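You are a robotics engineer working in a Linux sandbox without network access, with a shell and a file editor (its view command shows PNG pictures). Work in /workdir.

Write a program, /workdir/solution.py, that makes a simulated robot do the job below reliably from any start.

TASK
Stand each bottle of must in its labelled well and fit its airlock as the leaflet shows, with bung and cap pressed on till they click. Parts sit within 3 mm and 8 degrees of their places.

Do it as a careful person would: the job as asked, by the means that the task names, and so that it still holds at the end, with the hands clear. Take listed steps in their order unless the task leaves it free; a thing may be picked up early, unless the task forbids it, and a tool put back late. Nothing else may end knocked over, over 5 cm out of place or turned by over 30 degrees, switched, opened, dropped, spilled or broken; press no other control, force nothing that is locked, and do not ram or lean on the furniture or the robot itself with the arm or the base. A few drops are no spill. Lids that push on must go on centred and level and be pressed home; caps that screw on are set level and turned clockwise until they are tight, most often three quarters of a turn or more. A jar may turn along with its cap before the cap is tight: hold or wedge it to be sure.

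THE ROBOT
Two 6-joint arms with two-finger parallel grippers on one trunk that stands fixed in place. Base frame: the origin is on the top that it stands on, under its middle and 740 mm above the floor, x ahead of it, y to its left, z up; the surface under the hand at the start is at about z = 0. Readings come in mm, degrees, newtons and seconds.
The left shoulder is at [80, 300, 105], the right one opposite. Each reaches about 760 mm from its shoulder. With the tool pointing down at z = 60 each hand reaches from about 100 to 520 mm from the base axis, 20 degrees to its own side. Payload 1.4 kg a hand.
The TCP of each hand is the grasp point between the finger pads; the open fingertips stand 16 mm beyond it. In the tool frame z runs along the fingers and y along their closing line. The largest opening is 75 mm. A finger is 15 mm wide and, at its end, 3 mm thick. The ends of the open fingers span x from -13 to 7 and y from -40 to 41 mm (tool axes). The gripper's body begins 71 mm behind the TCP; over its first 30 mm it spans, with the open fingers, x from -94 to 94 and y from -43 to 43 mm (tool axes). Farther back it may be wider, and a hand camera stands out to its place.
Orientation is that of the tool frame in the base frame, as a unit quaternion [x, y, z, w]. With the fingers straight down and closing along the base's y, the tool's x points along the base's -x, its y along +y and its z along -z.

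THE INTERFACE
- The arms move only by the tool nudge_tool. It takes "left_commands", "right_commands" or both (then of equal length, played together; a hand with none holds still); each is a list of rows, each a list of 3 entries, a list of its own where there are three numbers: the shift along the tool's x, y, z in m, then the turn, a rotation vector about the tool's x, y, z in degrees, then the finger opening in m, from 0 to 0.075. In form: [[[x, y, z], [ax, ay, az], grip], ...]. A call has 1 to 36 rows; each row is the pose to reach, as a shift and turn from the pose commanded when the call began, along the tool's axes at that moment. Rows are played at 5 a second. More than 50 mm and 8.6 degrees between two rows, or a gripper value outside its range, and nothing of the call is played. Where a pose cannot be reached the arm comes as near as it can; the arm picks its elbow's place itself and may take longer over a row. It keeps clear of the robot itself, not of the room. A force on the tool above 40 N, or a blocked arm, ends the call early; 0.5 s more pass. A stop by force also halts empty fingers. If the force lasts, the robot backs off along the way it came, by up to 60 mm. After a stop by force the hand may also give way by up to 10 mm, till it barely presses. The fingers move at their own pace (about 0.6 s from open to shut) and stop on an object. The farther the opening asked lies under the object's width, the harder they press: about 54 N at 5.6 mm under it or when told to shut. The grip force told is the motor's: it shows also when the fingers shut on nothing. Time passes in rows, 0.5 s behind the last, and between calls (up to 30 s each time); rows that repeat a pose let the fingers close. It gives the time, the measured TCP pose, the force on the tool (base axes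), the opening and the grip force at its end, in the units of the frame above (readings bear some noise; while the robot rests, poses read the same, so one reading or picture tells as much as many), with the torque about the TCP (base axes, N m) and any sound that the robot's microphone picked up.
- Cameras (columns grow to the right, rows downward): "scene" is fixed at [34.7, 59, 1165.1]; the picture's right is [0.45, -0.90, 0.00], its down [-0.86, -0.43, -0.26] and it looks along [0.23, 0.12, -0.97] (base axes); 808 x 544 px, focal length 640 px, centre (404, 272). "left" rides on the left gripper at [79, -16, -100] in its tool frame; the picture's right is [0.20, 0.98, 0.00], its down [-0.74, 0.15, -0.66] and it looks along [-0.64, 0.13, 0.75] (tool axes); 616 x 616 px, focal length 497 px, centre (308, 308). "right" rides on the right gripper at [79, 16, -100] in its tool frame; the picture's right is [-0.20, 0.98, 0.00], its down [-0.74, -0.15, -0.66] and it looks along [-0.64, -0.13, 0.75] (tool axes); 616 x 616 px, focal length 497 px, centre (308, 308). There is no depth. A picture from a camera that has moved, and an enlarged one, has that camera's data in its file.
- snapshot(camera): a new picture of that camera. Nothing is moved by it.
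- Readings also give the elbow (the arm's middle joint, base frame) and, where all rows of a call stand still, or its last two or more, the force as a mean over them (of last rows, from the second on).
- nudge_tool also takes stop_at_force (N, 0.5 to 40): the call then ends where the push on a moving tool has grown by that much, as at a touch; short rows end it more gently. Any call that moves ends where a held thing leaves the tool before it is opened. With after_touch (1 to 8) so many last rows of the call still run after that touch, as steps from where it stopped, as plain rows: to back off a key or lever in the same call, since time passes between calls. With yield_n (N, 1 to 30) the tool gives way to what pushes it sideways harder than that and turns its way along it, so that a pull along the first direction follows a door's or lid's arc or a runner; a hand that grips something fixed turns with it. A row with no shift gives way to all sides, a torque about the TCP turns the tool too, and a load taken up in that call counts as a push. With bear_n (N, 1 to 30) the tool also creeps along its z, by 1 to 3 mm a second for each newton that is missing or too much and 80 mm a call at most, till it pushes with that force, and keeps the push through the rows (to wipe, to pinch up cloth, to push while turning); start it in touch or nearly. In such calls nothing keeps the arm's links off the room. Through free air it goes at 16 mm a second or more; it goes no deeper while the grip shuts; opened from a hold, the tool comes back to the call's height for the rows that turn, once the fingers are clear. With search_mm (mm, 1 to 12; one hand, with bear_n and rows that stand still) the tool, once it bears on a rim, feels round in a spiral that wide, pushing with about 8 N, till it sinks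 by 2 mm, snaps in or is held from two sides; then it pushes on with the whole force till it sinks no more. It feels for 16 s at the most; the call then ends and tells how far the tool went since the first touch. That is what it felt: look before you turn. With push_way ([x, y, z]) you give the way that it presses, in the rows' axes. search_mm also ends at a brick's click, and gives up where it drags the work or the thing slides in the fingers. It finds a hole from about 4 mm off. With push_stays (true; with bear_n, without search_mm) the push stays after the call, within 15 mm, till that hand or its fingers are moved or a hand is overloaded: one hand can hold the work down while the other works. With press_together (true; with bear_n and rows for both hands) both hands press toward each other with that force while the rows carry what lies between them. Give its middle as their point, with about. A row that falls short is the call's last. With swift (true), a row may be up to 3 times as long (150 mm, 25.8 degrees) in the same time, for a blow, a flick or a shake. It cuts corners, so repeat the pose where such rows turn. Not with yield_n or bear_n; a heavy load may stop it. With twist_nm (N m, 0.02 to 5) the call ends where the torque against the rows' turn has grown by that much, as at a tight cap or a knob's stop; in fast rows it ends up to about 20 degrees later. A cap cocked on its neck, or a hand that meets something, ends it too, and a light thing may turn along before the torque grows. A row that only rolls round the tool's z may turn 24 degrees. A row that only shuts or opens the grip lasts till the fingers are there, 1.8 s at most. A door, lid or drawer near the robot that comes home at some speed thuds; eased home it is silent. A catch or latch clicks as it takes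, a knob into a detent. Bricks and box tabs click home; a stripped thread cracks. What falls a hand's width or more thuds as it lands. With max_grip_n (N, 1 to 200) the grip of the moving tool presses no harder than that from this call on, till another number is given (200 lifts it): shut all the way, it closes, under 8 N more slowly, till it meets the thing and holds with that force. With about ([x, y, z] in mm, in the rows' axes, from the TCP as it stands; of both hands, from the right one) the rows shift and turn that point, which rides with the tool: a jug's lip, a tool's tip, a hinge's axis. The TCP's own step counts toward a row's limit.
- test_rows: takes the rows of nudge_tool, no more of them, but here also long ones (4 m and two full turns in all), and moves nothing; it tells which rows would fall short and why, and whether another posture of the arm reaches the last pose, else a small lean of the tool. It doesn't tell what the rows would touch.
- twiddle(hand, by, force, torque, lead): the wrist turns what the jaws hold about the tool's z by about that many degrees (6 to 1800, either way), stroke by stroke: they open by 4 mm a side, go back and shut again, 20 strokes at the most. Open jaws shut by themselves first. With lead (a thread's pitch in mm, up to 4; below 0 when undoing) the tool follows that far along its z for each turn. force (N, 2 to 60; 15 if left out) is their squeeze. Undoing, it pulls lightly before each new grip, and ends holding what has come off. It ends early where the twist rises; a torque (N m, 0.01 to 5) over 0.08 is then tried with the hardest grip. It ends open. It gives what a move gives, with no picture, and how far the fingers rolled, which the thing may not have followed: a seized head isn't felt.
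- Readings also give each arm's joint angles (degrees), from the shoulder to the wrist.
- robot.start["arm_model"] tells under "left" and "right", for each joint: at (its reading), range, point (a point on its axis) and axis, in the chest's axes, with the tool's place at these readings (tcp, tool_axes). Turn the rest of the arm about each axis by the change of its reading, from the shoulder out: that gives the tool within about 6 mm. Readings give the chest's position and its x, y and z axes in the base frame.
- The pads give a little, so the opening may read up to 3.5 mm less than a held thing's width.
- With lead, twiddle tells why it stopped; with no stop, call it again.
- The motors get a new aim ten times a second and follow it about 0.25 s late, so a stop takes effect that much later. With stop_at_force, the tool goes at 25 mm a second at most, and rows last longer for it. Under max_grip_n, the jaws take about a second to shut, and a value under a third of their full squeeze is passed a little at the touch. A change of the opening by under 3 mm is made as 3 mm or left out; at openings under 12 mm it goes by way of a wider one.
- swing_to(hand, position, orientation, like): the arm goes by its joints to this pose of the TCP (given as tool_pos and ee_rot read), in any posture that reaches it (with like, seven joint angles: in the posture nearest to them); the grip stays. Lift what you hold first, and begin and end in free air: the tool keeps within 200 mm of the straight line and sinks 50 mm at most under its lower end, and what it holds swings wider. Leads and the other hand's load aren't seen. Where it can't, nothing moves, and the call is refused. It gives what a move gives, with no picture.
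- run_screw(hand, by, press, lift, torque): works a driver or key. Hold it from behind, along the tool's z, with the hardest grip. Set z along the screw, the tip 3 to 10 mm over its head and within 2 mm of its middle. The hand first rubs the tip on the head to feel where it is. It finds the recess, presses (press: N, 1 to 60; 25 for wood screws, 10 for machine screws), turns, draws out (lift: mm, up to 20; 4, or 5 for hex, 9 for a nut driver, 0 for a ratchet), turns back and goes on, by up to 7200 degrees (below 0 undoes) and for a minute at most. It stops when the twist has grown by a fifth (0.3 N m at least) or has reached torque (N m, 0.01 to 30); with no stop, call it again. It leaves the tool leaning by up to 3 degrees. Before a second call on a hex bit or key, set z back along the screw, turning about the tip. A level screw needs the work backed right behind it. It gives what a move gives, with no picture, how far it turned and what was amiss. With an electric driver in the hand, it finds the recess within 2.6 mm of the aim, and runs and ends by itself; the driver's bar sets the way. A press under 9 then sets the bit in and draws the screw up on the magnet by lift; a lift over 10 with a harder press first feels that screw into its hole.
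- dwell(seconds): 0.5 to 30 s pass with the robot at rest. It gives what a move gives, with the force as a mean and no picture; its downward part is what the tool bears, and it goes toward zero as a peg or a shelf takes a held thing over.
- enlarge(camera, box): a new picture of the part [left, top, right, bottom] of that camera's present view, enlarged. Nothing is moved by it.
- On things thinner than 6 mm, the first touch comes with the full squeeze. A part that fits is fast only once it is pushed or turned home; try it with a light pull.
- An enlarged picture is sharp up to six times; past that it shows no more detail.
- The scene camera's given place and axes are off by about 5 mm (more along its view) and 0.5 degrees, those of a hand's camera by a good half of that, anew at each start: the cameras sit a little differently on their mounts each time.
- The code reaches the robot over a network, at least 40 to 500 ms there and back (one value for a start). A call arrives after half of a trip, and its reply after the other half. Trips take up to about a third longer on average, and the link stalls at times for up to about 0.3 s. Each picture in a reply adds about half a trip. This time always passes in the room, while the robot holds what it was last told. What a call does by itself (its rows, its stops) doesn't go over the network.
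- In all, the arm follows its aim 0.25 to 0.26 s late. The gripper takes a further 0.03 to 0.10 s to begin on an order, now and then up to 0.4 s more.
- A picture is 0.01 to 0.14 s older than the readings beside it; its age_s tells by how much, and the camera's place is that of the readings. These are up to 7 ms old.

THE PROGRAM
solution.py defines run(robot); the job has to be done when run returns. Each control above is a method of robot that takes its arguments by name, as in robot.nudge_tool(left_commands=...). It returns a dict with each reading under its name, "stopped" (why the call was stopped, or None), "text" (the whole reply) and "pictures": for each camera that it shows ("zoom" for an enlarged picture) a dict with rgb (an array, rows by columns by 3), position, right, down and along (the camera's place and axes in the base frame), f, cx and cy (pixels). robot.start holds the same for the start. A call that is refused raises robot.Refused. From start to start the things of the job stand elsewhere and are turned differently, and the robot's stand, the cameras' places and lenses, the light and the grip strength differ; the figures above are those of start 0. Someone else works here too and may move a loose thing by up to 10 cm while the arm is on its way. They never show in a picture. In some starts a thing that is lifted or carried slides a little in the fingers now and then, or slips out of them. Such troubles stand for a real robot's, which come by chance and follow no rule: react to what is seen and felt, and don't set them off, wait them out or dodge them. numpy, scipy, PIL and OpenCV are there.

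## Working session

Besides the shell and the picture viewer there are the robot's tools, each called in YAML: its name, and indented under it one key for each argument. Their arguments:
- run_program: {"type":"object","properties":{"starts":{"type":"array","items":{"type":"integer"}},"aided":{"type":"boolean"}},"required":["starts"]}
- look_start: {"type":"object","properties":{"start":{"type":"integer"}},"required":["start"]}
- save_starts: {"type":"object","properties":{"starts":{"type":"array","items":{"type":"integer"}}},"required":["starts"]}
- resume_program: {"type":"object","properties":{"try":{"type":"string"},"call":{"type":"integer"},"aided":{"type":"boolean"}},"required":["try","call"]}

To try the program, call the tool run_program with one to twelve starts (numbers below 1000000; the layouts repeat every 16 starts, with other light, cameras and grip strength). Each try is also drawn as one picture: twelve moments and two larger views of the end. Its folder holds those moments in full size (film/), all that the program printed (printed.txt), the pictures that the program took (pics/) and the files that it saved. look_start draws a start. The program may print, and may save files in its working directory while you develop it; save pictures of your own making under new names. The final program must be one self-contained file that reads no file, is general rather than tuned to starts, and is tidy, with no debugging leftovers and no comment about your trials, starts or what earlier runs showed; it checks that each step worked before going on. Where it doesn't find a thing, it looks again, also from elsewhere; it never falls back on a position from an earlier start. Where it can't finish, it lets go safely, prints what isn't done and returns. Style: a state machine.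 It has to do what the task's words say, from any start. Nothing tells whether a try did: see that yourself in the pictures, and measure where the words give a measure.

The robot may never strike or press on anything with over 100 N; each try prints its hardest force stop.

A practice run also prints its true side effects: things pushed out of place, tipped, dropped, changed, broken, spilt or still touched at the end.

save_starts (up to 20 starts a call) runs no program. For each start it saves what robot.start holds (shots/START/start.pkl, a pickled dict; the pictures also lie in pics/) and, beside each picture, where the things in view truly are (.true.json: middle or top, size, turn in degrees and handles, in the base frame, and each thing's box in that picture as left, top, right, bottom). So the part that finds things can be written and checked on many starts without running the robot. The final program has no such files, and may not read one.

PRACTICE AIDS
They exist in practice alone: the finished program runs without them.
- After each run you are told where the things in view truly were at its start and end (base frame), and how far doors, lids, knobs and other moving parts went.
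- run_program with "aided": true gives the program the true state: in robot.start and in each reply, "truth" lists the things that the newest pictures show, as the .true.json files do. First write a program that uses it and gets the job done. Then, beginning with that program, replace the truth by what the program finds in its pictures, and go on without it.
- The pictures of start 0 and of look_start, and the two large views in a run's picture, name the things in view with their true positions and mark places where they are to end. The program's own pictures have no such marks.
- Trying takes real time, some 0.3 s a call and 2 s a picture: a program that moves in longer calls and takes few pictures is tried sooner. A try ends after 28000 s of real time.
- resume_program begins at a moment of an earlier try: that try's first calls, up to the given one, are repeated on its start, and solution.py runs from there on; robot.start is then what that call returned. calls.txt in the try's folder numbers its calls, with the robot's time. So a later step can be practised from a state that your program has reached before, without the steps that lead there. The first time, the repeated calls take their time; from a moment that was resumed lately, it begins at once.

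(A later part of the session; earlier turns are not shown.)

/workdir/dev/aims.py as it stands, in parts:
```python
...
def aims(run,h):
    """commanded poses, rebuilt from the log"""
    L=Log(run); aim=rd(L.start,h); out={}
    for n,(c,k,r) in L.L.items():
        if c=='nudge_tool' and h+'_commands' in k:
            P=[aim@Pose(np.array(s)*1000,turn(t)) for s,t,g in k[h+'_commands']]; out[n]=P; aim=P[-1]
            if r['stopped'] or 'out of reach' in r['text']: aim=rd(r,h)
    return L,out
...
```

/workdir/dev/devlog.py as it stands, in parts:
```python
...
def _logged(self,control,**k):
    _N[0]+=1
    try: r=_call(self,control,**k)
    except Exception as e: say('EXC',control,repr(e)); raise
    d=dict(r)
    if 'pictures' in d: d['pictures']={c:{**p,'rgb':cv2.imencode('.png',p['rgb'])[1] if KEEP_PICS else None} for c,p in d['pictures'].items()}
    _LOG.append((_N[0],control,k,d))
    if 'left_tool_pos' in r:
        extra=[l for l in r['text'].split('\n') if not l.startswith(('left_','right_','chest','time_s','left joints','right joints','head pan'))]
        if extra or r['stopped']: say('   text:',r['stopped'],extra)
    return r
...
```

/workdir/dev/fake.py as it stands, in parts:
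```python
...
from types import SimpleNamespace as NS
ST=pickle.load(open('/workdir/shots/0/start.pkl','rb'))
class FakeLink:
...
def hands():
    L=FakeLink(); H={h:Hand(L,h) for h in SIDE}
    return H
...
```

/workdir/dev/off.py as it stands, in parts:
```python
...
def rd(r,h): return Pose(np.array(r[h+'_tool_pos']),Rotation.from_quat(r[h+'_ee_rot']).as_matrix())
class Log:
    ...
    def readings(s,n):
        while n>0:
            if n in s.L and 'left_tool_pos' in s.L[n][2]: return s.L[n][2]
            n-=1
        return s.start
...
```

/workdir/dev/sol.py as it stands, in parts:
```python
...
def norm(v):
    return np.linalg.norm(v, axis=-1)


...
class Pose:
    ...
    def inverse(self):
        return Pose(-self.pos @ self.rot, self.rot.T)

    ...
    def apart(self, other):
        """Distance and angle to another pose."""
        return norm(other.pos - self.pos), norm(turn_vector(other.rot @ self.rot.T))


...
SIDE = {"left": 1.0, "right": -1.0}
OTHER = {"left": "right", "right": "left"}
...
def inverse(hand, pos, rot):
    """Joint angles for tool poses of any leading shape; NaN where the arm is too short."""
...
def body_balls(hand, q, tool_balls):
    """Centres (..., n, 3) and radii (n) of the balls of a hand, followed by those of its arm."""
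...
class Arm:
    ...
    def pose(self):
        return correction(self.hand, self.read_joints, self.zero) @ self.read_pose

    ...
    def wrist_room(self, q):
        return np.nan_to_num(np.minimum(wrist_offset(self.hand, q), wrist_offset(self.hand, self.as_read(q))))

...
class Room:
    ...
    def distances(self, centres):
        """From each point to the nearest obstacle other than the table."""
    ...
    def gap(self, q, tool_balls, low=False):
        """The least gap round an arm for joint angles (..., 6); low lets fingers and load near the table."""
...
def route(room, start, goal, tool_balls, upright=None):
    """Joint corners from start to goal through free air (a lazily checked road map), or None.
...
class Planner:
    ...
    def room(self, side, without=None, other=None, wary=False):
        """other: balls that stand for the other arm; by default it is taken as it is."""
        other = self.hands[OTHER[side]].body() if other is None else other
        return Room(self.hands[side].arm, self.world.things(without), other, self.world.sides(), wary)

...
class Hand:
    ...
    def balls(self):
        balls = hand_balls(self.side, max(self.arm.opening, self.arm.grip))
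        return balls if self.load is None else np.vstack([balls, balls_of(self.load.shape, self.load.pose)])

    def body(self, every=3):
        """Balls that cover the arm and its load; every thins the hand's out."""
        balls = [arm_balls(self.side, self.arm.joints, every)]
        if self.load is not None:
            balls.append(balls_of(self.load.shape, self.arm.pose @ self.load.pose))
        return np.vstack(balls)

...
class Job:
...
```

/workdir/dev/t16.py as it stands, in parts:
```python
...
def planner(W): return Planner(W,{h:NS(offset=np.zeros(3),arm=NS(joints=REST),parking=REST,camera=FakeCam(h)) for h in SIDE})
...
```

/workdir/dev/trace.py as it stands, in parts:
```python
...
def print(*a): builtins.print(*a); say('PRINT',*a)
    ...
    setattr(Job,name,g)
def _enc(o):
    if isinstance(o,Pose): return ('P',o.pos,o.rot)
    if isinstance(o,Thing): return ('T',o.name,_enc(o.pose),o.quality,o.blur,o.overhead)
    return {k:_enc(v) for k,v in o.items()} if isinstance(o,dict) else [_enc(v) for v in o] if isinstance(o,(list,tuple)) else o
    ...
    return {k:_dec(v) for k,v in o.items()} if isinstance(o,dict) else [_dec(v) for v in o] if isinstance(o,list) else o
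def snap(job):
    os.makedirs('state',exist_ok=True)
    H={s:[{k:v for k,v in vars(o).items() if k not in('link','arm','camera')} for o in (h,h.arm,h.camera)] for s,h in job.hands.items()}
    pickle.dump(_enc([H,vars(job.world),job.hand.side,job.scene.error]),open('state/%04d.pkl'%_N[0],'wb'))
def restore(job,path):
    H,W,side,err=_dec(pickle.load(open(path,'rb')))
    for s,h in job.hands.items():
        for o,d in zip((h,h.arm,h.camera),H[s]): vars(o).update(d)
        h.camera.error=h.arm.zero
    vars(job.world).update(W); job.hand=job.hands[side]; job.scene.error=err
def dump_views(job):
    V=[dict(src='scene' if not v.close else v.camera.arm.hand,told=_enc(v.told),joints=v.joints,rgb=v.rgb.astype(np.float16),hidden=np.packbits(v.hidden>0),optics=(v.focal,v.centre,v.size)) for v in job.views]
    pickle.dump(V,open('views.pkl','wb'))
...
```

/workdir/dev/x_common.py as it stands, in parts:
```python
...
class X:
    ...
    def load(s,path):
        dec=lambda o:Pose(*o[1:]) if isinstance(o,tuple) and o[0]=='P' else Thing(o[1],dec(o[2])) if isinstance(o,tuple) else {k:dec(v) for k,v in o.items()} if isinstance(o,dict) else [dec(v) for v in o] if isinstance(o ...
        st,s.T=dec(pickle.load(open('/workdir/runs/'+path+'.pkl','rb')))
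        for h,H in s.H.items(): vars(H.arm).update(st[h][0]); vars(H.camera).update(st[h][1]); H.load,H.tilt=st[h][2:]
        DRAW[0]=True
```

View /workdir/v/a.png

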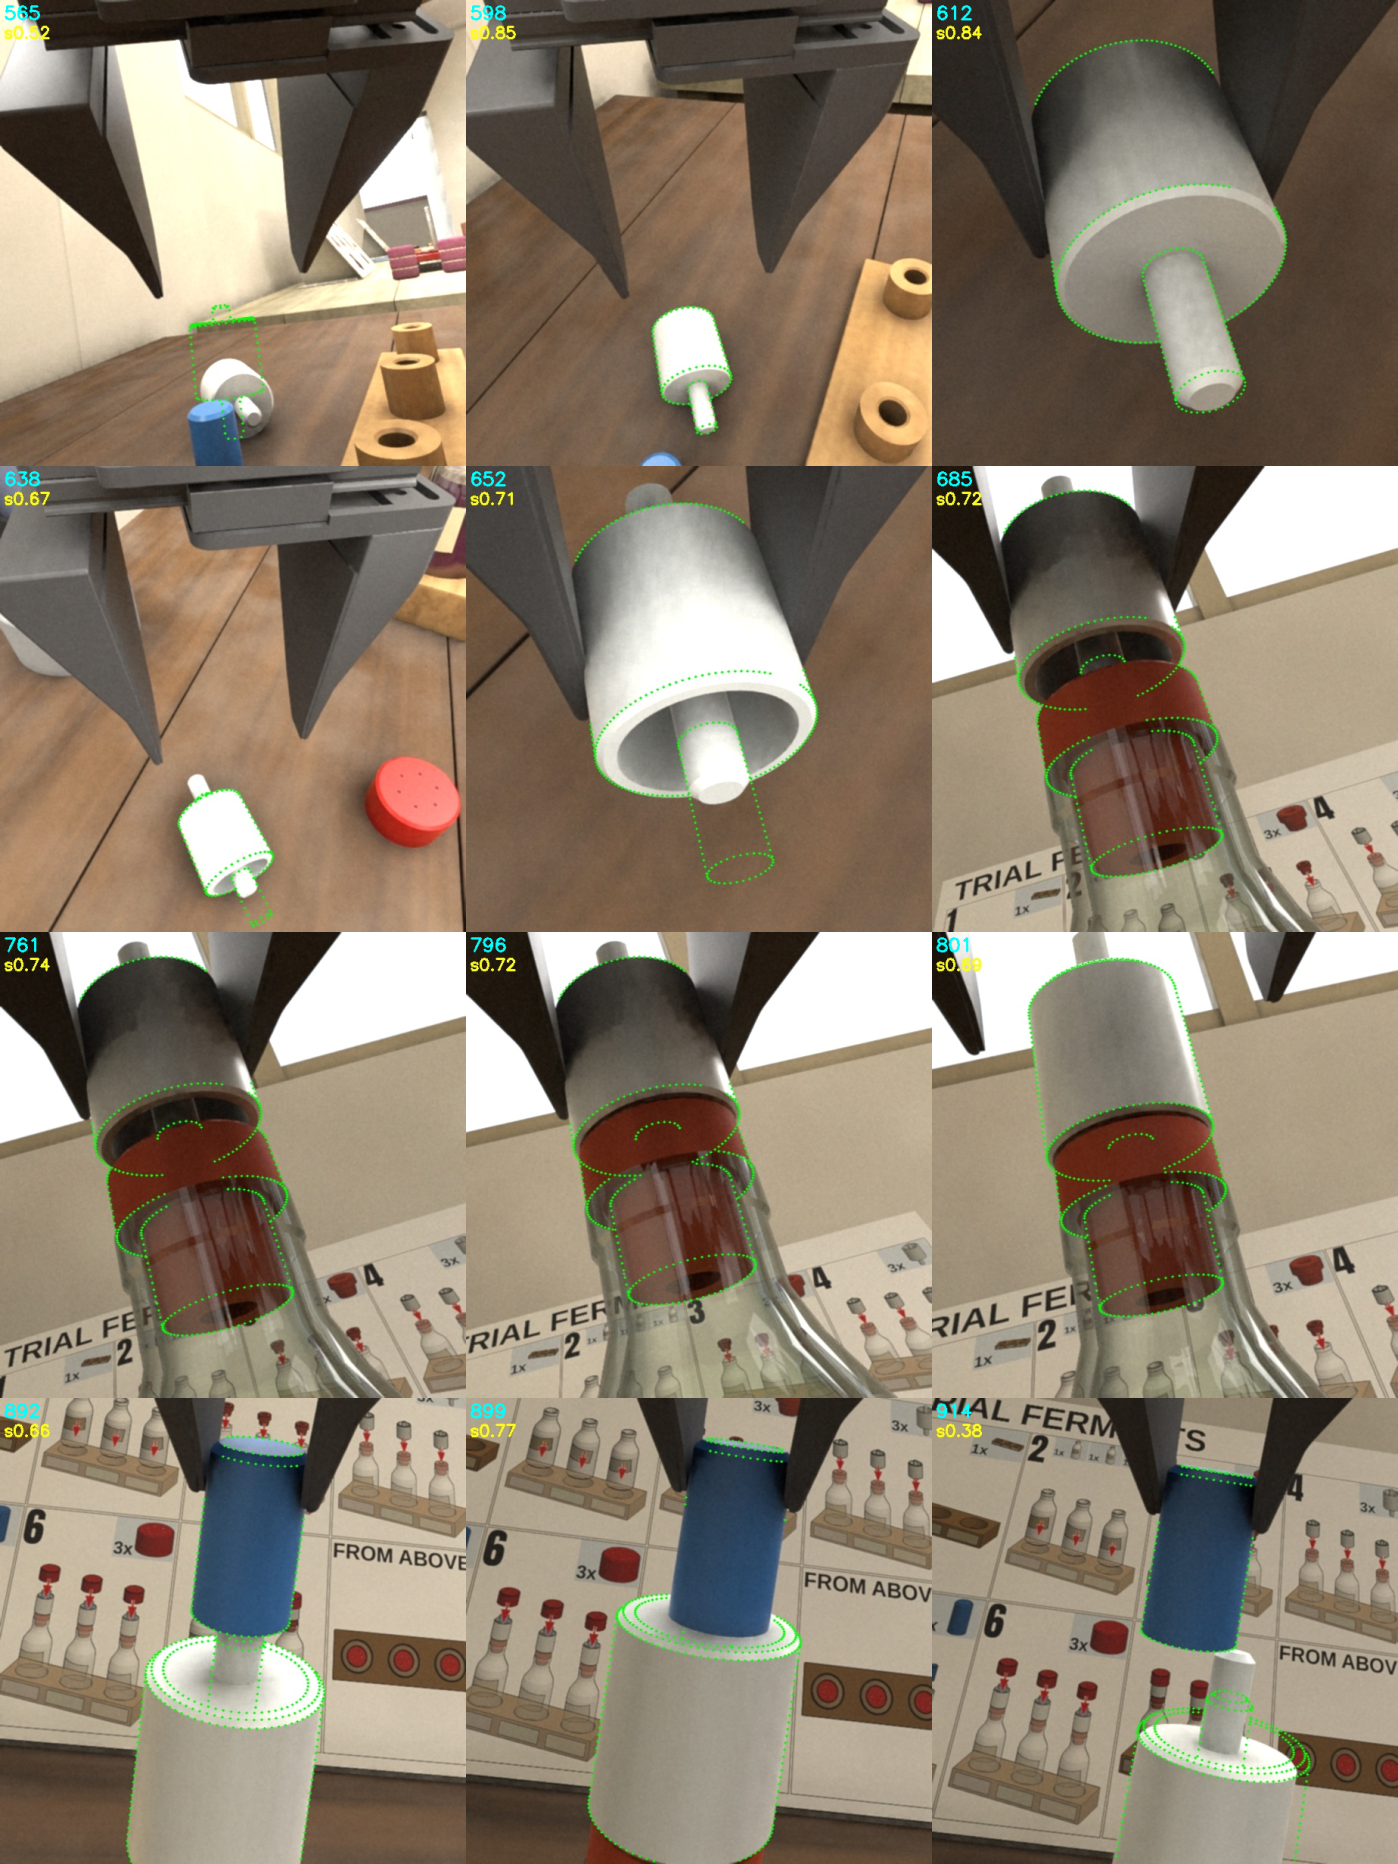

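```bash
cd /workdir && grep -E "PRINT|MOVE|FOUND|INSPECT|text:|shut|STATE" runs/038_start56/dev.txt | cut -c1-330 | awk -F'[][]' '$2>270' | head -30; echo ======; grep -E "PRINT|MOVE|FOUND|text:|ADJUST|trim|measure" runs/038_start57/dev.txt | cut -c1-250 | awk '/PRINT/{f=1} f' | head -70;  grep ADJUST runs/038_start57/dev.txt
```

```text
[273] STATE release t=560
[276] STATE verify t=565
[277]   INSPECT grape [-0.26 -1.02  1.14] [ 0.71 -0.88] ang 0.8 True
[278] STATE choose t=574
[283]   MOVE bung [370. 147.  14.] right tilt 35 cost 0.0+0.1 -> grape [169.   1. 136.]
[283] STATE fetch t=574
[286]   FOUND bung [1.2 2.6 5.1] lean [-0.4 -1.8] blur 3.5
[296]   shut 26.6 23.8 lever [ 0.6   0.   12.53]
[297]    text: None ['right hand out of reach, approached as far as the arm can: row 5 (row 5: the arm would meet the other arm; short by 5.0 mm and 0.0 degrees)']
[297] PRINT Setback in fetch: the right arm was stopped: out of reach
[297] STATE lift_clear t=610
[298]    text: None ['right hand out of reach, approached as far as the arm can: row 1 (row 1: the arm would meet the other arm; short by 14.0 mm and 1.0 degrees)']
[298] PRINT Setback in lift_clear: the right arm was stopped: out of reach
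[298] STATE lift_clear t=611
[299]    text: None ['right hand out of reach, approached as far as the arm can: row 1 (row 1: the arm would meet the other arm; short by 14.0 mm and 1.0 degrees)']
[299] PRINT Setback in lift_clear: the right arm was stopped: out of reach
[299] STATE lift_clear t=612
[300]    text: None ['right hand out of reach, approached as far as the arm can: row 1 (row 1: the arm would meet the other arm; short by 14.0 mm and 1.0 degrees)']
[300] PRINT Setback in lift_clear: the right arm was stopped: out of reach
[300] STATE lift_clear t=612
[301]    text: None ['right hand out of reach, approached as far as the arm can: row 1 (row 1: the arm would meet the other arm; short by 15.0 mm and 1.0 degrees)']
[301] PRINT Setback in lift_clear: the right arm was stopped: out of reach
[301] STATE lift_clear t=613
[302]    text: None ['right hand out of reach, approached as far as the arm can: row 1 (row 1: the arm would meet the other arm; short by 15.0 mm and 1.0 degrees)']
[302] PRINT Setback in lift_clear: the right arm was stopped: out of reach
[302] STATE lift_clear t=614
[303]    text: None ['right hand out of reach, approached as far as the arm can: row 1 (row 1: the arm would meet the other arm; short by 15.0 mm and 1.0 degrees)']
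[303] PRINT Setback in lift_clear: the right arm was stopped: out of reach
[303] STATE lift_clear t=615
[304]    text: None ['right hand out of reach, approached as far as the arm can: row 1 (row 1: the arm would meet the other arm; short by 14.0 mm and 1.0 degrees)']
======
[177] PRINT Setback in fetch: the right arm was stopped: stopped in row 10 (right hand): the arm was blocked; the commanded pose is now the measured one
[178]    text: None ['stops so far: 1']
[189]    text: None ['stops so far: 1']
[190]    text: None ['stops so far: 1']
[191]    text: None ['stops so far: 1']
[192]   measure [-11.52  -3.04  44.83] opening 31.7
[193]    text: None ['stops so far: 1']
[194]    text: None ['stops so far: 1']
[195]    text: None ['stops so far: 1']
[196]    text: None ['stops so far: 1']
[196]     trim [-2.1 -6.2 -7.2]
[196] PRINT Setback in insert: the right hand does not get where it is sent
[197]    text: None ['stops so far: 1']
[198]    text: None ['stops so far: 1']
[199]    text: None ['stops so far: 1']
[200]    text: None ['stops so far: 1']
[211]    text: None ['stops so far: 1']
[212]    text: None ['stops so far: 1']
[213]   measure [-17.58  -5.26  27.83] opening 31.7
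[214]    text: None ['stops so far: 1']
[215]    text: None ['stops so far: 1']
[216]    text: None ['stops so far: 1']
[217]    text: None ['stops so far: 1']
[217]     trim [-3.1 -7.3 -9.6]
[217] PRINT Setback in insert: the right hand does not get where it is sent
[218]    text: None ['stops so far: 1']
[219]    text: None ['stops so far: 1']
[220]    text: None ['stops so far: 1']
[221]    text: None ['stops so far: 1']
[232]    text: None ['stops so far: 1']
[233]    text: None ['stops so far: 1']
[234]   measure [-17.3   -4.55  35.57] opening 31.7
[235]    text: None ['stops so far: 1']
[236]    text: None ['stops so far: 1']
[237]    text: None ['stops so far: 1']
[238]    text: None ['stops so far: 1']
[238]     trim [-2.  -5.8 -7.2]
[238] PRINT Setback in insert: the right hand does not get where it is sent
[239]    text: None ['stops so far: 1']
[240]    text: None ['stops so far: 1']
[241]    text: None ['stops so far: 1']
[242]    text: None ['stops so far: 1']
[253]    text: None ['stops so far: 1']
[255]    text: None ['stops so far: 1']
[256]    text: None ['stops so far: 1']
[257]    text: None ['stops so far: 1']
[258]    text: None ['stops so far: 1']
[258]     trim [ 3.6 -2.4 -1.2]
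[259]    text: None ['stops so far: 1']
[260]    text: None ['stops so far: 1']
[261]    text: None ['stops so far: 1']
[262]    text: None ['stops so far: 1']
[263]    text: None ['stops so far: 1']
[273]   MOVE grape [480. 237.  71.] left tilt 35 cost 0.0+0.1 -> grape [295.  72.  10.]
[274]    text: None ['stops so far: 1']
[275]    text: None ['stops so far: 1']
[276]   FOUND grape [ 0.2 -1.6 -1.5] lean [-0.1  0.1] blur 3.5
[277]    text: None ['stops so far: 1']
[278]    text: None ['stops so far: 1']
[278]     trim [ 0.4 -0.2  1.2]
[280]    text: None ['stops so far: 1']
[281]    text: None ['stops so far: 1']
[282]    text: None ['stops so far: 1']
[282]     trim [ 0.4  0.  -0.4]
[284]    text: None ['stops so far: 1']
[285]    text: None ['stops so far: 1']
[286]    text: None ['stops so far: 1']
[288]    text: None ['stops so far: 1']
[289]    text: None ['stops so far: 1']
[290]    text: None ['stops so far: 1']
[74]   ADJUST [ 2.3 -1.2 -3.5  0.2  0.6  0. ] [ 0.3 -0.1 -0.1  0.4  0.2  1.7] [ 0.5  0.2 -0.1  3.1  0.6  5.2] [15, 10, 2, 8, 3, 9, 2, 10, 3, 5, 3, 6]
[74]   ADJUST [ 2.1 -1.2 -1.5  0.2  0.5  0. ] [ 0.2 -0.5 -0.4  1.1  0.1  1.3] [ 0.7  0.1 -0.1  3.3  0.6  5.3] [15, 10, 2, 9, 3, 9, 2, 10, 3, 5, 3, 6]
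```

```bash
cd /workdir && grep -E "PRINT|MOVE|FOUND|INSPECT|text:" runs/038_start63/dev.txt | cut -c1-200 | head -48; cat dev/aims.py
```

```text
[94]   MOVE cap [631.  57.  12.] left tilt 42 cost 1.1+0.0 -> None [ 350. -200.    0.]
[96]   FOUND cap [-0.5 -2.1 -0.2] lean [-0.3  0.5] blur 3.5
[128]   MOVE plum [352. 526.  71.] left tilt 28 cost 0.0+1.4 -> plum [213. 323.  10.]
[130]   FOUND plum [0.1 1.  0.8] lean [ 0.3 -0.3] blur 3.4
[174]   INSPECT plum [-0.17  0.47 -0.02] [-0.19  0.48] ang 1.1 True
[182]   MOVE grape [424. 807.  71.] left tilt 63 cost 0.0+0.0 -> None [330.  60.   0.]
[184]   FOUND grape [ 4.  -0.1  7.3] lean [ 0.6 -0.5] blur 3.7
[218]   MOVE grape [332.  62.  71.] left tilt 28 cost 0.0+0.4 -> grape [216. 227.  10.]
[220]   FOUND grape [ 0.7 -1.5 -1. ] lean [0.8 0.4] blur 3.2
[266]   INSPECT grape [-1.15  0.48  1.2 ] [0.49 0.61] ang 0.5 True
[275]   MOVE quince [434. 676.  71.] left tilt 42 cost 0.0+0.7 -> quince [219. 131.  10.]
[277]   FOUND quince [ 1.  -2.7  3.7] lean [ 0.3 -0.8] blur 3.6
[320]   INSPECT quince [-3.02 -1.52  1.86] [-0.57 -1.59] ang 0.3 True
[328]   MOVE bung [217. 748.  14.] left tilt 28 cost 0.0+2.4 -> plum [213. 323. 136.]
[331]   FOUND bung [-0.2 -0.8  6.8] lean [ 0.2 -1.8] blur 3.5
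[363]    text: None ['heard: snap']
[368]   INSPECT bung [-1.07 -0.21  0.61]  ang 1.0 True
[375]   MOVE bung [278. 784.  14.] left tilt 35 cost 0.0+0.5 -> grape [216. 227. 136.]
[377]   FOUND bung [ 0.3 -0.6  7.1] lean [ 0.1 -1.8] blur 3.6
[408]    text: None ['heard: snap']
[413]   INSPECT bung [-0.63  0.1   0.21]  ang 0.9 True
[420]   MOVE bung [129. 485.  14.] left tilt 28 cost 1.1+0.1 -> quince [219. 131. 136.]
[423]   FOUND bung [ 0.4 -0.4  2.6] lean [ 0.2 -1. ] blur 3.3
[451]    text: None ['heard: snap']
[456]   INSPECT bung [-0.37  0.84  0.45]  ang 1.0 True
[463]   MOVE cup [ 229. -147.   32.] left tilt 42 cost 0.0+2.5 -> grape [216. 227. 144.]
[465]   FOUND cup [-0.1 -4.2  3. ] lean [0.8 1.1] blur 3.2
[495]   INSPECT cup [ 1.49 -0.74 -0.83]  ang 1.4 True
[502]   MOVE cup [417.  53.  32.] left tilt 35 cost 1.7+2.5 -> plum [213. 323. 144.]
[504]   FOUND cup [-4.1 -3.8  7.3] lean [0.5 0.6] blur 3.3
[540]   INSPECT cup [ 1.48  0.42 -1.12]  ang 1.7 True
[547]   MOVE cup [444. 158.  17.] right tilt 133 cost 0.7+1.7 -> None [ 250. -152.   17.]
[550]   FOUND cup [-0.7  2.5 -1.3] lean [25.1 51.5] blur 3.3
[584]   MOVE cup [ 244. -121.   17.] right tilt 91 cost 0.3+6.0 -> quince [219. 131. 144.]
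[586]   FOUND cup [ 5.6 -0.4 -1.4] lean [ 0.7 57.2] blur 3.2
[635]   INSPECT cup [1.94 2.88 1.6 ]  ang 0.8 True
[642]   MOVE bell [309. -21.  17.] left tilt 35 cost 0.1+5.4 -> plum [213. 323. 178.]
[642] PRINT Setback in fetch: no free way for the right arm
[644] PRINT Setback in back_off: no free way for the right arm
[646] PRINT Setback in back_off: no free way for the right arm
[648] PRINT Setback in back_off: no free way for the right arm
[650] PRINT Setback in back_off: no free way for the right arm
[652] PRINT Setback in back_off: no free way for the right arm
[654] PRINT Setback in back_off: no free way for the right arm
[656] PRINT Setback in back_off: no free way for the right arm
[658] PRINT Setback in back_off: no free way for the right arm
[660] PRINT Setback in back_off: no free way for the right arm
[662] PRINT Setback in back_off: no free way for the right arm
from off import *
def aims(run,h):
    """commanded poses, rebuilt from the log"""
    L=Log(run); aim=rd(L.start,h); out={}
    for n,(c,k,r) in L.L.items():
        if c=='nudge_tool' and h+'_commands' in k:
            P=[aim@Pose(np.array(s)*1000,turn(t)) for s,t,g in k[h+'_commands']]; out[n]=P; aim=P[-1]
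            if r['stopped'] or 'out of reach' in r['text']: aim=rd(r,h)
    return L,out
if __name__=='__main__':
  for run,h,ns in (('034_start50','left',(439,441,442,443)),('034_start52','right',(539,541))):
    L,A=aims(run,h)
    for n in ns:
        if n not in A: continue
        r=L.L[n][2]; print(n,'read',r[h+'_tool_pos'],r[h+'_joint angles'],r[h+'_contact_force'], r[OTHER[h]+'_joint angles'])
        for p in A[n][-8:]: print('    ',p.pos.round(1),inverse(h,p.pos,p.rot).round(1))
    print(r['text'][:1500])
```

```bash
cd /workdir && sed -i "s/'time_s','left joints'/'time_s','stops so far','left joints'/" dev/devlog.py && cat > dev/t42.py <<'EOF'
from aims import *
run,h=sys.argv[1:3]
L,A=aims(run,h)
for n in map(int,sys.argv[3:]):
    if n not in A: continue
    r=L.L[n][2]; q=inverse(h,A[n][-1].pos,A[n][-1].rot); rq=np.delete(r[h+'_joint angles'],2)
    print(n,len(A[n]),'read',r[h+'_tool_pos'],rq,'aim-read',(q-rq).round(1),'F',r[h+'_contact_force'],'op',r[h+'_opening'],'other',np.delete(r[OTHER[h]+'_joint angles'],2))
EOF
grep -E "PRINT|MOVE|FOUND|shut|STATE" runs/038_start57/dev.txt | cut -c1-150 | head -40 | tail -22; python3 dev/t42.py 038_start57 right $(seq 160 200); grep -E "PRINT|MOVE|FOUND|trim" runs/038_start57/dev.txt | cut -c1-150 | tail -50
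```

```text
[163] STATE fetch t=282
[166]   FOUND grape [-4.6  4.5  9.4] lean [ 0.5 -0.6] blur 3.4
[176]   shut 31.9 53.4 lever [-3.19 -0.    2.44]
[177] PRINT Setback in fetch: the right arm was stopped: stopped in row 10 (right hand): the arm was blocked; the commanded pose is now the measured o
[177] STATE lift_clear t=317
[188] STATE carry t=319
[192] STATE insert t=337
[196] PRINT Setback in insert: the right hand does not get where it is sent
[196] STATE lift_clear t=345
[210] STATE carry t=354
[213] STATE insert t=366
[217] PRINT Setback in insert: the right hand does not get where it is sent
[217] STATE lift_clear t=374
[231] STATE carry t=383
[234] STATE insert t=394
[238] PRINT Setback in insert: the right hand does not get where it is sent
[238] STATE lift_clear t=401
[252] STATE lay_down t=409
[263] STATE choose t=439
[273]   MOVE grape [480. 237.  71.] left tilt 35 cost 0.0+0.1 -> grape [295.  72.  10.]
[273] STATE fetch t=439
[276]   FOUND grape [ 0.2 -1.6 -1.5] lean [-0.1  0.1] blur 3.5
165 29 read [200.1, 243.2, 152.4] [ 64.1  29.7 112.3 -57.   46.9  -4.4] aim-read [-0.   0.6 -0.  -0.6 -0.2  0.1] F [-0.2, -1.1, 1.3] op 51.0 other [  0.4 -44.8 109.1  50.2  84.1   4.8]
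167 11 read [182.0, 295.1, 158.6] [ 68.8  36.6  99.9 -52.5  51.4  -3.6] aim-read [ 0.1  0.6 -0.3  0.1  0.2 -0. ] F [-1.4, -2.4, 0.0] op 51.0 other [  0.4 -44.8 109.1  50.2  84.1   4.8]
168 5 read [181.0, 295.6, 156.5] [ 68.8  37.2  99.8 -53.6  51.   -3.6] aim-read [ 0.1  0.6 -0.  -0.5  0.2 -0. ] F [0.3, -1.7, 0.5] op 51.0 other [  0.4 -44.8 109.1  50.2  84.1   4.8]
169 5 read [182.1, 296.5, 160.4] [ 68.9  37.2  99.8 -54.6  51.5  -3.6] aim-read [ 0.   0.5 -0.   0.4 -0.1 -0.1] F [-0.4, -1.7, -0.1] op 51.0 other [  0.4 -44.8 109.1  50.2  84.1   4.8]
170 5 read [181.4, 296.4, 158.1] [ 68.9  37.2  99.8 -54.   51.5  -3.6] aim-read [ 0.1  0.6 -0.1 -0.  -0.1 -0. ] F [0.1, -1.9, 0.3] op 51.0 other [  0.4 -44.8 109.1  50.2  84.1   4.8]
172 8 read [170.0, 323.3, 158.8] [ 71.3  41.1  92.7 -50.4  54.   -3.1] aim-read [ 0.   0.7 -0.2 -0.1 -0.1 -0.2] F [-1.3, -2.0, 0.1] op 51.0 other [  0.4 -44.7 109.1  50.2  84.1   4.8]
173 5 read [170.9, 323.6, 157.8] [ 71.4  41.1  92.7 -50.1  54.5  -3.2] aim-read [-0.   0.6 -0.1 -0.2 -0.2 -0.1] F [-0.4, -1.0, 0.3] op 51.0 other [  0.4 -44.7 109.1  50.1  84.1   4.8]
175 2 read [171.0, 323.6, 157.9] [ 71.3  41.1  92.7 -50.1  54.5  -3.1] aim-read [ 0.1  0.6 -0.1 -0.2 -0.2 -0.2] F [0.7, -0.9, 1.2] op 31.9 other [  0.4 -44.7 109.1  50.1  84.1   4.8]
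176 4 read [171.0, 323.6, 157.8] [ 71.3  41.1  92.6 -50.1  54.5  -3.1] aim-read [ 0.1  0.6 -0.  -0.2 -0.2 -0.2] F [-0.3, -1.6, 0.2] op 31.9 other [  0.4 -44.7 109.1  50.1  84.1   4.8]
177 10 read [172.3, 323.0, 183.5] [ 71.2  37.7  89.4 -40.6  54.4  -3.1] aim-read [ 0.  -3.2 -1.6 -6.9  0.2 -0. ] F [0.0, -0.2, -3.1] op 31.9 other [  0.3 -44.8 109.1  50.1  84.1   4.8]
178 8 read [172.4, 323.5, 173.9] [ 71.1  37.7  86.7 -32.4  54.3  -3.2] aim-read [ 0.1 -1.8 -1.7 -2.   0.2  0.1] F [-0.4, -0.2, -4.3] op 31.9 other [  0.3 -44.8 109.1  50.1  84.1   4.8]
189 36 read [292.1, 74.2, 210.0] [ 73.8  -1.8 135.1 -46.  133.8  -5.7] aim-read [-0.4 -0.6 -3.9 -2.  -0.4 -0.4] F [-1.8, -3.3, -4.9] op 31.7 other [  0.3 -44.8 109.1  50.1  84.1   4.8]
190 2 read [290.7, 74.7, 210.1] [ 74.   -1.8 135.  -46.  134.   -5.6] aim-read [-0.1 -1.3 -3.  -0.5  0.1  0.4] F [-0.5, -1.2, -3.6] op 31.7 other [  0.3 -44.8 109.1  50.1  84.1   4.8]
193 6 read [293.7, 78.3, 195.4] [ 73.5   0.4 135.3 -46.6 133.7  -3.3] aim-read [ 0.  -1.6 -2.5 -0.   0.   0.4] F [0.1, 0.2, -5.1] op 31.7 other [ -7.8  -3.2 112.9  78.7  43.4  17.9]
194 5 read [293.3, 80.0, 194.2] [ 73.4   0.5 135.3 -46.6 133.   -3.3] aim-read [ 0.1 -1.5 -2.8  0.9  0.2  0.4] F [0.0, -0.8, -3.8] op 31.7 other [ -7.8  -3.2 112.9  78.7  43.4  17.9]
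195 5 read [293.3, 80.2, 194.3] [ 73.4   0.5 135.3 -46.6 132.9  -3.3] aim-read [-0.  -1.6 -2.8  1.1  0.   0.3] F [0.1, 0.1, -3.8] op 31.7 other [ -7.8  -3.2 112.8  78.7  43.4  17.9]
196 5 read [293.2, 80.8, 194.4] [ 73.4   0.5 135.3 -46.6 132.7  -3.3] aim-read [-0.  -1.6 -2.8  1.1  0.2  0.4] F [-0.6, -0.3, -4.4] op 31.7 other [ -7.8  -3.2 112.8  78.7  43.4  17.9]
197 4 read [292.9, 80.5, 192.4] [ 73.4   0.5 135.2 -45.9 132.7  -3.2] aim-read [-0.  -1.5 -2.7  2.5  0.2  0.3] F [-0.6, 0.2, -4.5] op 31.7 other [ -7.8  -3.2 112.8  78.7  43.4  17.9]
198 5 read [293.2, 82.0, 192.7] [ 73.4   0.2 133.4 -41.6 132.7  -3.1] aim-read [-0.  -1.9 -2.4  1.3  0.3  0.4] F [0.3, 0.1, -4.8] op 31.7 other [ -7.8  -3.2 112.8  78.7  43.4  17.9]
199 6 read [294.1, 83.5, 192.8] [ 73.3  -0.1 130.5 -34.6 132.6  -2.9] aim-read [ 0.  -2.  -2.8  0.1  0.3  0.2] F [0.6, 1.0, -6.0] op 31.7 other [ -7.8  -3.2 112.8  78.7  43.4  17.9]
[669]     trim [-0.2 -0.1  0.3]
[671]     trim [ 0.3 -0.2 -0. ]
[680]     trim [-0.4 -0.2  0.1]
[685]     trim [0.2 0.7 0.1]
[690]     trim [ 0.8 -0.7  0.9]
[710]   MOVE cup [ 628. -255.   32.] right tilt 49 cost 3.5+2.0 -> plum [269. -21. 144.]
[713]   FOUND cup [1.7 1.9 0.3] lean [-1.  -0.3] blur 3.4
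[717]     trim [ -6.1 -11.9   3.3]
[717] PRINT Setback in fetch: the right hand does not get where it is sent
[730]   MOVE cup [ 628. -255.   32.] right tilt 49 cost 8.0+2.0 -> plum [269. -21. 144.]
[732]   FOUND cup [ 0.   4.1 -0.3] lean [-0.5 -0.8] blur 3.4
[736]     trim [ -2.2 -12.1   6. ]
[736] PRINT Setback in fetch: the right hand does not get where it is sent
[750]   MOVE cup [ 628. -255.   32.] right tilt 49 cost 17.9+2.0 -> plum [269. -21. 144.]
[752]   FOUND cup [1.2 1.9 0.6] lean [-1.   0.1] blur 3.4
[756]     trim [ -2.2 -11.6   6. ]
[756] PRINT Setback in fetch: the right hand does not get where it is sent
[770]   MOVE cup [ 628. -255.   32.] right tilt 42 cost 24.5+0.7 -> plum [269. -21. 144.]
[772]   FOUND cup [ 1.2  1.7 -0.1] lean [-1.  -0.6] blur 3.4
[776]     trim [ -4.6 -11.7   3.9]
[776] PRINT Setback in fetch: the right hand does not get where it is sent
[789]   MOVE cup [ 628. -255.   32.] right tilt 49 cost 27.5+2.0 -> plum [269. -21. 144.]
[791]   FOUND cup [2.1 1.5 0.5] lean [-1.2 -0.2] blur 3.4
[795]     trim [ -4.7 -11.6   2.4]
[795] PRINT Setback in fetch: the right hand does not get where it is sent
[808]   MOVE cup [ 628. -255.   32.] right tilt 49 cost 32.0+2.0 -> plum [269. -21. 144.]
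[810]   FOUND cup [ 0.7  2.9 -0.6] lean [-0.5 -0.6] blur 3.4
[814]     trim [ -2.9 -12.9   7. ]
[814] PRINT Setback in fetch: the right hand does not get where it is sent
[828]   MOVE cup [ 628. -255.   32.] right tilt 49 cost 41.9+2.0 -> plum [269. -21. 144.]
[830]   FOUND cup [1.8 1.1 0.6] lean [-1.1  0.1] blur 3.4
[834]     trim [ -3.6 -11.6   3.7]
[834] PRINT Setback in fetch: the right hand does not get where it is sent
[848]   MOVE cup [ 628. -255.   32.] right tilt 42 cost 48.5+0.7 -> plum [269. -21. 144.]
[850]   FOUND cup [ 1.3  2.1 -0.1] lean [-0.9 -0.6] blur 3.4
[854]     trim [ -3.6 -11.8   6.3]
[854] PRINT Setback in fetch: the right hand does not get where it is sent
[867]   MOVE cup [ 628. -255.   32.] right tilt 49 cost 51.5+2.0 -> plum [269. -21. 144.]
[869]   FOUND cup [2.2 1.5 0.4] lean [-1.1 -0.3] blur 3.4
[873]     trim [ -5.3 -12.2   3.5]
[873] PRINT Setback in fetch: the right hand does not get where it is sent
[886]   MOVE cup [ 628. -255.   32.] right tilt 49 cost 56.0+2.0 -> plum [269. -21. 144.]
[888]   FOUND cup [ 0.9  3.1 -0.5] lean [-0.5 -0.5] blur 3.4
[892]     trim [ -3.3 -12.6   7.8]
[892] PRINT Setback in fetch: the right hand does not get where it is sent
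[906]   MOVE cup [ 628. -255.   32.] right tilt 49 cost 65.9+2.0 -> plum [269. -21. 144.]
[908]   FOUND cup [2.  0.  0.5] lean [-1.2  0.1] blur 3.4
[912]     trim [ -1.9 -11.5   5.8]
[912] PRINT Setback in fetch: the right hand does not get where it is sent
[917] PRINT Not done: the plum must lacks: cup, bell, cap; the grape must lacks: bell, cap; the quince must lacks: bell, cap
```

```bash
cd /workdir && cat > dev/t43.py <<'EOF'
# how far from its command may the arm end without being called blocked?
from aims import *
import os
rows=[]
for d in sorted(glob.glob('/workdir/runs/0[123]*/log.pkl')):
    run=d.split('/')[-2]
    for h in SIDE:
        try: L,A=aims(run,h)
        except Exception as e: print(run,e); break
        for n,P in A.items():
            r=L.L[n][2]; dist,ang=P[-1].apart(rd(r,h))
            if r['stopped'] or 'out of reach' in r['text']:
                if 'blocked' in str(r['stopped']): print('BLOCKED',run,h,n,len(P),r['stopped'][:20],'%.1f %.1f'%(dist,ang),r[h+'_contact_force'])
                break
            rows.append((dist,ang,run,h,n,len(P),r[h+'_contact_force']))
rows.sort(key=lambda r:-r[0])
for r in rows[:14]: print(r)
rows.sort(key=lambda r:-r[1])
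for r in rows[:8]: print(r)
EOF
python3 dev/t43.py; grep MOVE runs/038_start57/dev.txt | head -3
```

```text
BLOCKED 010_start21 right 18 31 stopped in row 31 (r 3.8 0.8 [0.2, -0.9, -0.4]
BLOCKED 022_start33 left 383 4 stopped in row 4 (le 137.3 29.1 [-0.1, 0.8, 2.9]
BLOCKED 022_start34 right 259 6 stopped in row 6 (ri 4.9 1.2 [-0.8, -1.2, -2.4]
BLOCKED 022_start37 right 47 35 stopped in row 35 (r 2.2 0.4 [-0.2, -0.3, 0.7]
BLOCKED 038_start57 right 177 10 stopped in row 10 (r 71.3 11.7 [0.0, -0.2, -3.1]
(np.float64(149.5898237163282), np.float64(37.668217367465544), '016_start12', 'left', 67, 4, [0.3, -0.2, 29.4])
(np.float64(135.0193514662562), np.float64(32.68209438409208), '015_start12', 'left', 42, 5, [-0.5, 2.1, 29.3])
(np.float64(134.7330739470283), np.float64(33.432190581272174), '016_start12', 'left', 66, 4, [1.7, -1.8, 28.2])
(np.float64(120.2191743424951), np.float64(31.66867586085922), '019_start12', 'right', 66, 4, [0.9, 2.2, 25.4])
(np.float64(120.02304963079268), np.float64(29.250027381483708), '016_start12', 'left', 65, 4, [1.3, -0.6, 25.1])
(np.float64(119.92741371757897), np.float64(26.75271045619714), '021_start44', 'left', 288, 4, [-2.0, 1.7, 19.7])
(np.float64(117.85320023450213), np.float64(26.808335311600302), '022_start36', 'left', 587, 4, [-0.6, -0.3, 23.2])
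(np.float64(114.98535230506032), np.float64(27.296118267000175), '015_start12', 'left', 41, 5, [1.3, 2.4, 24.8])
(np.float64(112.09153069575376), np.float64(28.926251718144254), '019_start12', 'right', 65, 4, [1.1, 0.4, 22.0])
(np.float64(110.34515928413163), np.float64(22.970880015594574), '022_start33', 'left', 382, 4, [-0.2, -0.3, 13.8])
(np.float64(107.93579571470111), np.float64(23.77580416799006), '021_start44', 'left', 287, 4, [-0.3, 0.2, 18.5])
(np.float64(107.337951485182), np.float64(23.799151349993096), '022_start36', 'left', 586, 4, [-2.0, 2.1, 18.8])
(np.float64(107.14563074525663), np.float64(25.31045629301045), '021_start44', 'left', 243, 4, [-1.5, 0.7, 19.9])
(np.float64(104.06459694613098), np.float64(24.939928159267527), '016_start12', 'left', 64, 4, [0.9, -0.4, 21.3])
(np.float64(149.5898237163282), np.float64(37.668217367465544), '016_start12', 'left', 67, 4, [0.3, -0.2, 29.4])
(np.float64(134.7330739470283), np.float64(33.432190581272174), '016_start12', 'left', 66, 4, [1.7, -1.8, 28.2])
(np.float64(135.0193514662562), np.float64(32.68209438409208), '015_start12', 'left', 42, 5, [-0.5, 2.1, 29.3])
(np.float64(120.2191743424951), np.float64(31.66867586085922), '019_start12', 'right', 66, 4, [0.9, 2.2, 25.4])
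(np.float64(120.02304963079268), np.float64(29.250027381483708), '016_start12', 'left', 65, 4, [1.3, -0.6, 25.1])
(np.float64(112.09153069575376), np.float64(28.926251718144254), '019_start12', 'right', 65, 4, [1.1, 0.4, 22.0])
(np.float64(114.98535230506032), np.float64(27.296118267000175), '015_start12', 'left', 41, 5, [1.3, 2.4, 24.8])
(np.float64(117.85320023450213), np.float64(26.808335311600302), '022_start36', 'left', 587, 4, [-0.6, -0.3, 23.2])
[109]   MOVE quince [457.  64.  71.] left tilt 35 cost 0.0+0.1 -> quince [330. 164.  10.]
[163]   MOVE grape [179. 316.  71.] right tilt 91 cost 1.2+8.0 -> grape [300.  72.  10.]
[273]   MOVE grape [480. 237.  71.] left tilt 35 cost 0.0+0.1 -> grape [295.  72.  10.]
```

```bash
cd /workdir && cat > dev/t43.py <<'EOF'
# how far from its command may the arm end without being called blocked?
from aims import *
import os
rows=[]
for d in sorted(glob.glob('/workdir/runs/0[123]*/log.pkl')):
    run=d.split('/')[-2]
    for h in SIDE:
        try: L,A=aims(run,h)
        except Exception as e: print(run,e); break
        prev=rd(L.start,h)
        for n,P in A.items():
            r=L.L[n][2]; r0=rd(L.readings(n-1),h); r1=rd(r,h)
            e0=prev.pos-r0.pos; e1=P[-1].pos-r1.pos; cm=norm(P[-1].pos-prev.pos); mv=norm(r1.pos-r0.pos)
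            a0=prev.apart(r0)[1]; a1=P[-1].apart(r1)[1]
            row=(round(norm(e1)-norm(e0),1),round(norm(e1-e0),1),'e0 %.1f e1 %.1f cmd %.1f moved %.1f ang %.1f %.1f'%(norm(e0),norm(e1),cm,mv,a0,a1),run,h,n,len(P))
            prev=P[-1]
            if r['stopped'] or 'out of reach' in r['text']:
                if 'blocked' in str(r['stopped']): print('BLOCKED',*row, r[h+'_joint angles'])
                break
            rows.append(row)
rows.sort(key=lambda r:-r[0])
for r in rows[:10]: print(*r)
rows.sort(key=lambda r:-r[1]); print()
for r in rows[:8]: print(*r)
EOF
python3 dev/t43.py
```

```text
BLOCKED 1.3 2.7 e0 2.5 e1 3.8 cmd 212.5 moved 214.6 ang 1.0 0.8 010_start21 right 18 31 [-0.2, -60.2, 0.0, 159.8, -70.2, 89.8, -0.4]
BLOCKED 26.9 27.2 e0 110.3 e1 137.3 cmd 22.4 moved 5.3 ang 23.0 29.1 022_start33 left 383 4 [54.2, -14.3, 0.0, 121.2, 16.4, 92.6, -1.3]
BLOCKED 3.3 4.9 e0 1.6 e1 4.9 cmd 3.2 moved 5.0 ang 0.3 1.2 022_start34 right 259 6 [0.4, -14.8, 0.0, 34.5, 49.7, 89.9, 0.1]
BLOCKED 1.4 1.6 e0 0.9 e1 2.2 cmd 314.3 moved 314.3 ang 0.7 0.4 022_start37 right 47 35 [0.1, -60.1, 0.0, 160.1, -70.4, 90.5, 0.6]
BLOCKED 66.0 76.5 e0 5.3 e1 71.3 cmd 102.3 moved 25.7 ang 0.4 11.7 038_start57 right 177 10 [71.2, 37.7, 0.0, 89.4, -40.6, 54.4, -3.1]
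60.3 60.6 e0 0.5 e1 60.8 cmd 63.6 moved 3.1 ang 0.3 12.3 022_start33 left 378 5
59.6 67.5 e0 4.5 e1 64.1 cmd 101.6 moved 34.1 ang 0.3 9.3 038_start56 right 133 10
53.1 53.5 e0 2.4 e1 55.5 cmd 61.0 moved 7.5 ang 0.4 9.4 038_start55 right 720 5
47.3 52.1 e0 2.5 e1 49.8 cmd 54.5 moved 2.5 ang 0.5 9.3 038_start63 right 629 5
44.5 54.6 e0 5.4 e1 49.9 cmd 100.6 moved 46.3 ang 0.2 7.9 038_start63 left 197 10
44.4 44.8 e0 0.4 e1 44.8 cmd 48.5 moved 3.7 ang 0.4 9.1 034_start59 right 868 5
43.5 46.1 e0 1.5 e1 45.0 cmd 48.5 moved 2.5 ang 0.5 9.0 038_start51 left 367 5
42.9 48.9 e0 4.1 e1 47.0 cmd 51.6 moved 3.2 ang 0.4 9.3 022_start33 right 676 5
42.3 43.5 e0 2.7 e1 45.0 cmd 45.8 moved 2.4 ang 0.1 9.1 022_start36 left 580 5
42.3 46.0 e0 2.3 e1 44.6 cmd 85.1 moved 39.3 ang 0.1 7.5 034_start59 left 136 10

-81.6 84.5 e0 149.6 e1 68.0 cmd 91.6 moved 9.7 ang 37.7 15.4 016_start12 left 68 6
-28.4 72.1 e0 50.3 e1 21.9 cmd 81.0 moved 17.9 ang 11.7 4.8 034_start61 left 331 9
-65.2 70.2 e0 68.0 e1 2.8 cmd 74.3 moved 4.1 ang 15.4 0.8 016_start12 left 69 6
-67.9 70.2 e0 76.8 e1 8.9 cmd 74.6 moved 4.5 ang 17.4 1.5 015_start12 left 44 7
59.6 67.5 e0 4.5 e1 64.1 cmd 101.6 moved 34.1 ang 0.3 9.3 038_start56 right 133 10
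-55.9 63.8 e0 59.9 e1 4.0 cmd 67.2 moved 3.8 ang 14.3 1.4 019_start12 right 68 6
-60.3 62.7 e0 120.2 e1 59.9 cmd 67.7 moved 7.8 ang 31.7 14.3 019_start12 right 67 6
-58.2 61.7 e0 135.0 e1 76.8 cmd 67.4 moved 8.2 ang 32.7 17.4 015_start12 left 43 7
```

```bash
cd /workdir && python3 dev/t42.py 038_start56 right 285 294 296 297 298; grep -E "PRINT|MOVE" runs/038_start56/dev.txt | cut -c1-150 | head -8; cat > dev/rs.py <<'EOF'
# a Job rebuilt offline from a try's saved state and readings
from off import *
from types import SimpleNamespace as NS
src=open('/workdir/dev/trace.py').read()
exec(src[src.index('def _enc'):src.index('def snap')]+src[src.index('def restore'):src.index('def dump_views')])
ST=pickle.load(open('/workdir/shots/0/start.pkl','rb'))
def job_at(run,n):
    L=Log(run); robot=NS(start=ST,Refused=KeyError,snapshot=lambda camera:ST)
    job=Job(robot); f=max(f for f in glob.glob(L.dir+'/state/*.pkl') if int(f[-8:-4])<=n)
    restore(job,f); job.link.readings=L.readings(n); return job,L
def nearest(job,h):
    a=job.hands[h].body(1); b=job.hands[OTHER[h]].body(1); d=norm(a[:,None,:3]-b[:,:3])-a[:,None,3]-b[:,3]
    i,j=np.unravel_index(d.argmin(),d.shape); return d.min(),i,len(a),a[i],j,b[j]
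EOF
cat > dev/t44.py <<'EOF'
from rs import *
for n in (296,297,298):
    job,L=job_at('038_start56',n); print(nearest(job,'right'), job.hands['left'].parking, job.hands['left'].arm.zero, job.hands['right'].arm.zero)
job,L=job_at('038_start63',642); h=job.hands['right']; room=job.planner.room('right')
print(h.arm.joints,h.arm.pose.pos,h.parking,room.gap(h.arm.joints,h.balls()),room.gap(h.parking,h.balls()),h.arm.wrist_room(h.arm.joints),job.hands['left'].arm.joints)
c,r=body_balls('right',h.arm.joints,h.balls()); d=room.distances(c)-r
for i in np.argsort(d)[:8]: print(i,c[i],r[i],d[i])
print(nearest(job,'right'))
print(route(room,h.arm.joints,h.parking,h.balls()))
EOF
python3 dev/t44.py
```

```text
285 28 read [334.3, 102.4, 102.7] [55.  25.5 82.6 36.9 88.1  0.8] aim-read [-0.2  0.6 -0.4 -0.2 -0.1  0.2] F [-1.8, -1.1, 0.5] op 51.5 other [ 22.6 -27.1 134.4 -69.1  81.8   9.5]
296 4 read [365.0, 139.1, 41.1] [54.2 37.7 78.2 27.8 87.1  0.9] aim-read [-0.1  0.7 -0.1  0.   0.  -0. ] F [-2.2, -2.2, 0.1] op 26.6 other [ 22.6 -27.  134.3 -69.1  81.8   9.5]
297 9 read [370.2, 135.3, 71.0] [53.5 37.5 71.2 36.1 87.   0.8] aim-read [ 0.5 -0.7 -0.9  1.  -0.   0.1] F [-1.2, -1.5, -2.5] op 26.6 other [ 22.6 -27.  134.3 -69.1  81.8   9.5]
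298 8 read [369.4, 134.3, 70.6] [53.5 37.5 71.2 36.4 87.   0.8] aim-read [-0.  -0.2 -6.4  6.4 -0.2 -0.1] F [-1.8, -1.6, -1.9] op 26.6 other [ 22.6 -27.  134.3 -69.1  81.8   9.5]
[86]   MOVE bung [66. 78. 14.] left tilt 35 cost 3.4+0.5 -> None [290. 150.   0.]
[117]   MOVE plum [378. 229.  71.] right tilt 77 cost 2.0+9.4 -> plum [161. -95.  10.]
[134] PRINT Setback in carry: no free way for the right arm
[181]   MOVE quince [314.  62.  71.] left tilt 28 cost 0.0+1.9 -> quince [177.  97.  10.]
[233]   MOVE grape [445.  32.  71.] left tilt 35 cost 0.0+0.1 -> grape [169.   1.  10.]
[283]   MOVE bung [370. 147.  14.] right tilt 35 cost 0.0+0.1 -> grape [169.   1. 136.]
[297] PRINT Setback in fetch: the right arm was stopped: out of reach
[298] PRINT Setback in lift_clear: the right arm was stopped: out of reach
(np.float64(63.10228136030864), np.int64(63), 65, array([366.67, 141.52, 247.44,  38.  ]), np.int64(46), array([332.69, 133.26, 363.39,  20.  ])) [ 25. -30. 135. -70.  84.   6.] [ 0.38  0.2  -0.29 -3.08  0.66 -1.82] [ 0.67 -0.1   0.17 -0.22  2.61 -0.46]
(np.float64(38.00089063576917), np.int64(63), 65, array([374.52, 140.39, 277.27,  38.  ]), np.int64(46), array([332.69, 133.26, 363.39,  20.  ])) [ 25. -30. 135. -70.  84.   6.] [ 0.38  0.2  -0.29 -3.08  0.66 -1.82] [ 0.67 -0.1   0.17 -0.22  2.61 -0.46]
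(np.float64(38.20540839143841), np.int64(63), 65, array([374.11, 140.53, 276.86,  38.  ]), np.int64(46), array([332.69, 133.26, 363.39,  20.  ])) [ 25. -30. 135. -70.  84.   6.] [ 0.38  0.2  -0.29 -3.08  0.66 -1.82] [ 0.67 -0.1   0.17 -0.22  2.61 -0.46]
[ 71.66 -12.76 148.23 -45.76  94.63   0.34] [203.45  91.01 187.13] [ 25. -30. 135. -70.  84.   6.] 19.00232696533203 30.978231378245027 250.38130322861434 [ -0.27 -30.   134.86 -70.01  83.84   6.2 ]
0 [182.43 111.86 188.36] 5.0 19.00232696533203
13 [233.07  90.4  188.01] 5.0 20.831207275390625
1 [179.19 106.35 188.33] 6.0 23.55233383178711
14 [231.36  84.24 187.97] 6.0 25.219825744628906
2 [175.95 100.85 188.31] 7.0 28.29323959350586
15 [229.66  78.08 187.94] 7.0 29.826671600341797
7 [173.55  97.07 204.29] 7.0 32.45296096801758
3 [172.71  95.34 188.28] 8.0 33.168731689453125
(np.float64(177.59504599909914), np.int64(0), 65, array([171.84, 116.34, 188.43,   5.  ]), np.int64(47), array([ 50.  , 299.95, 156.96,  40.  ]))
None
```

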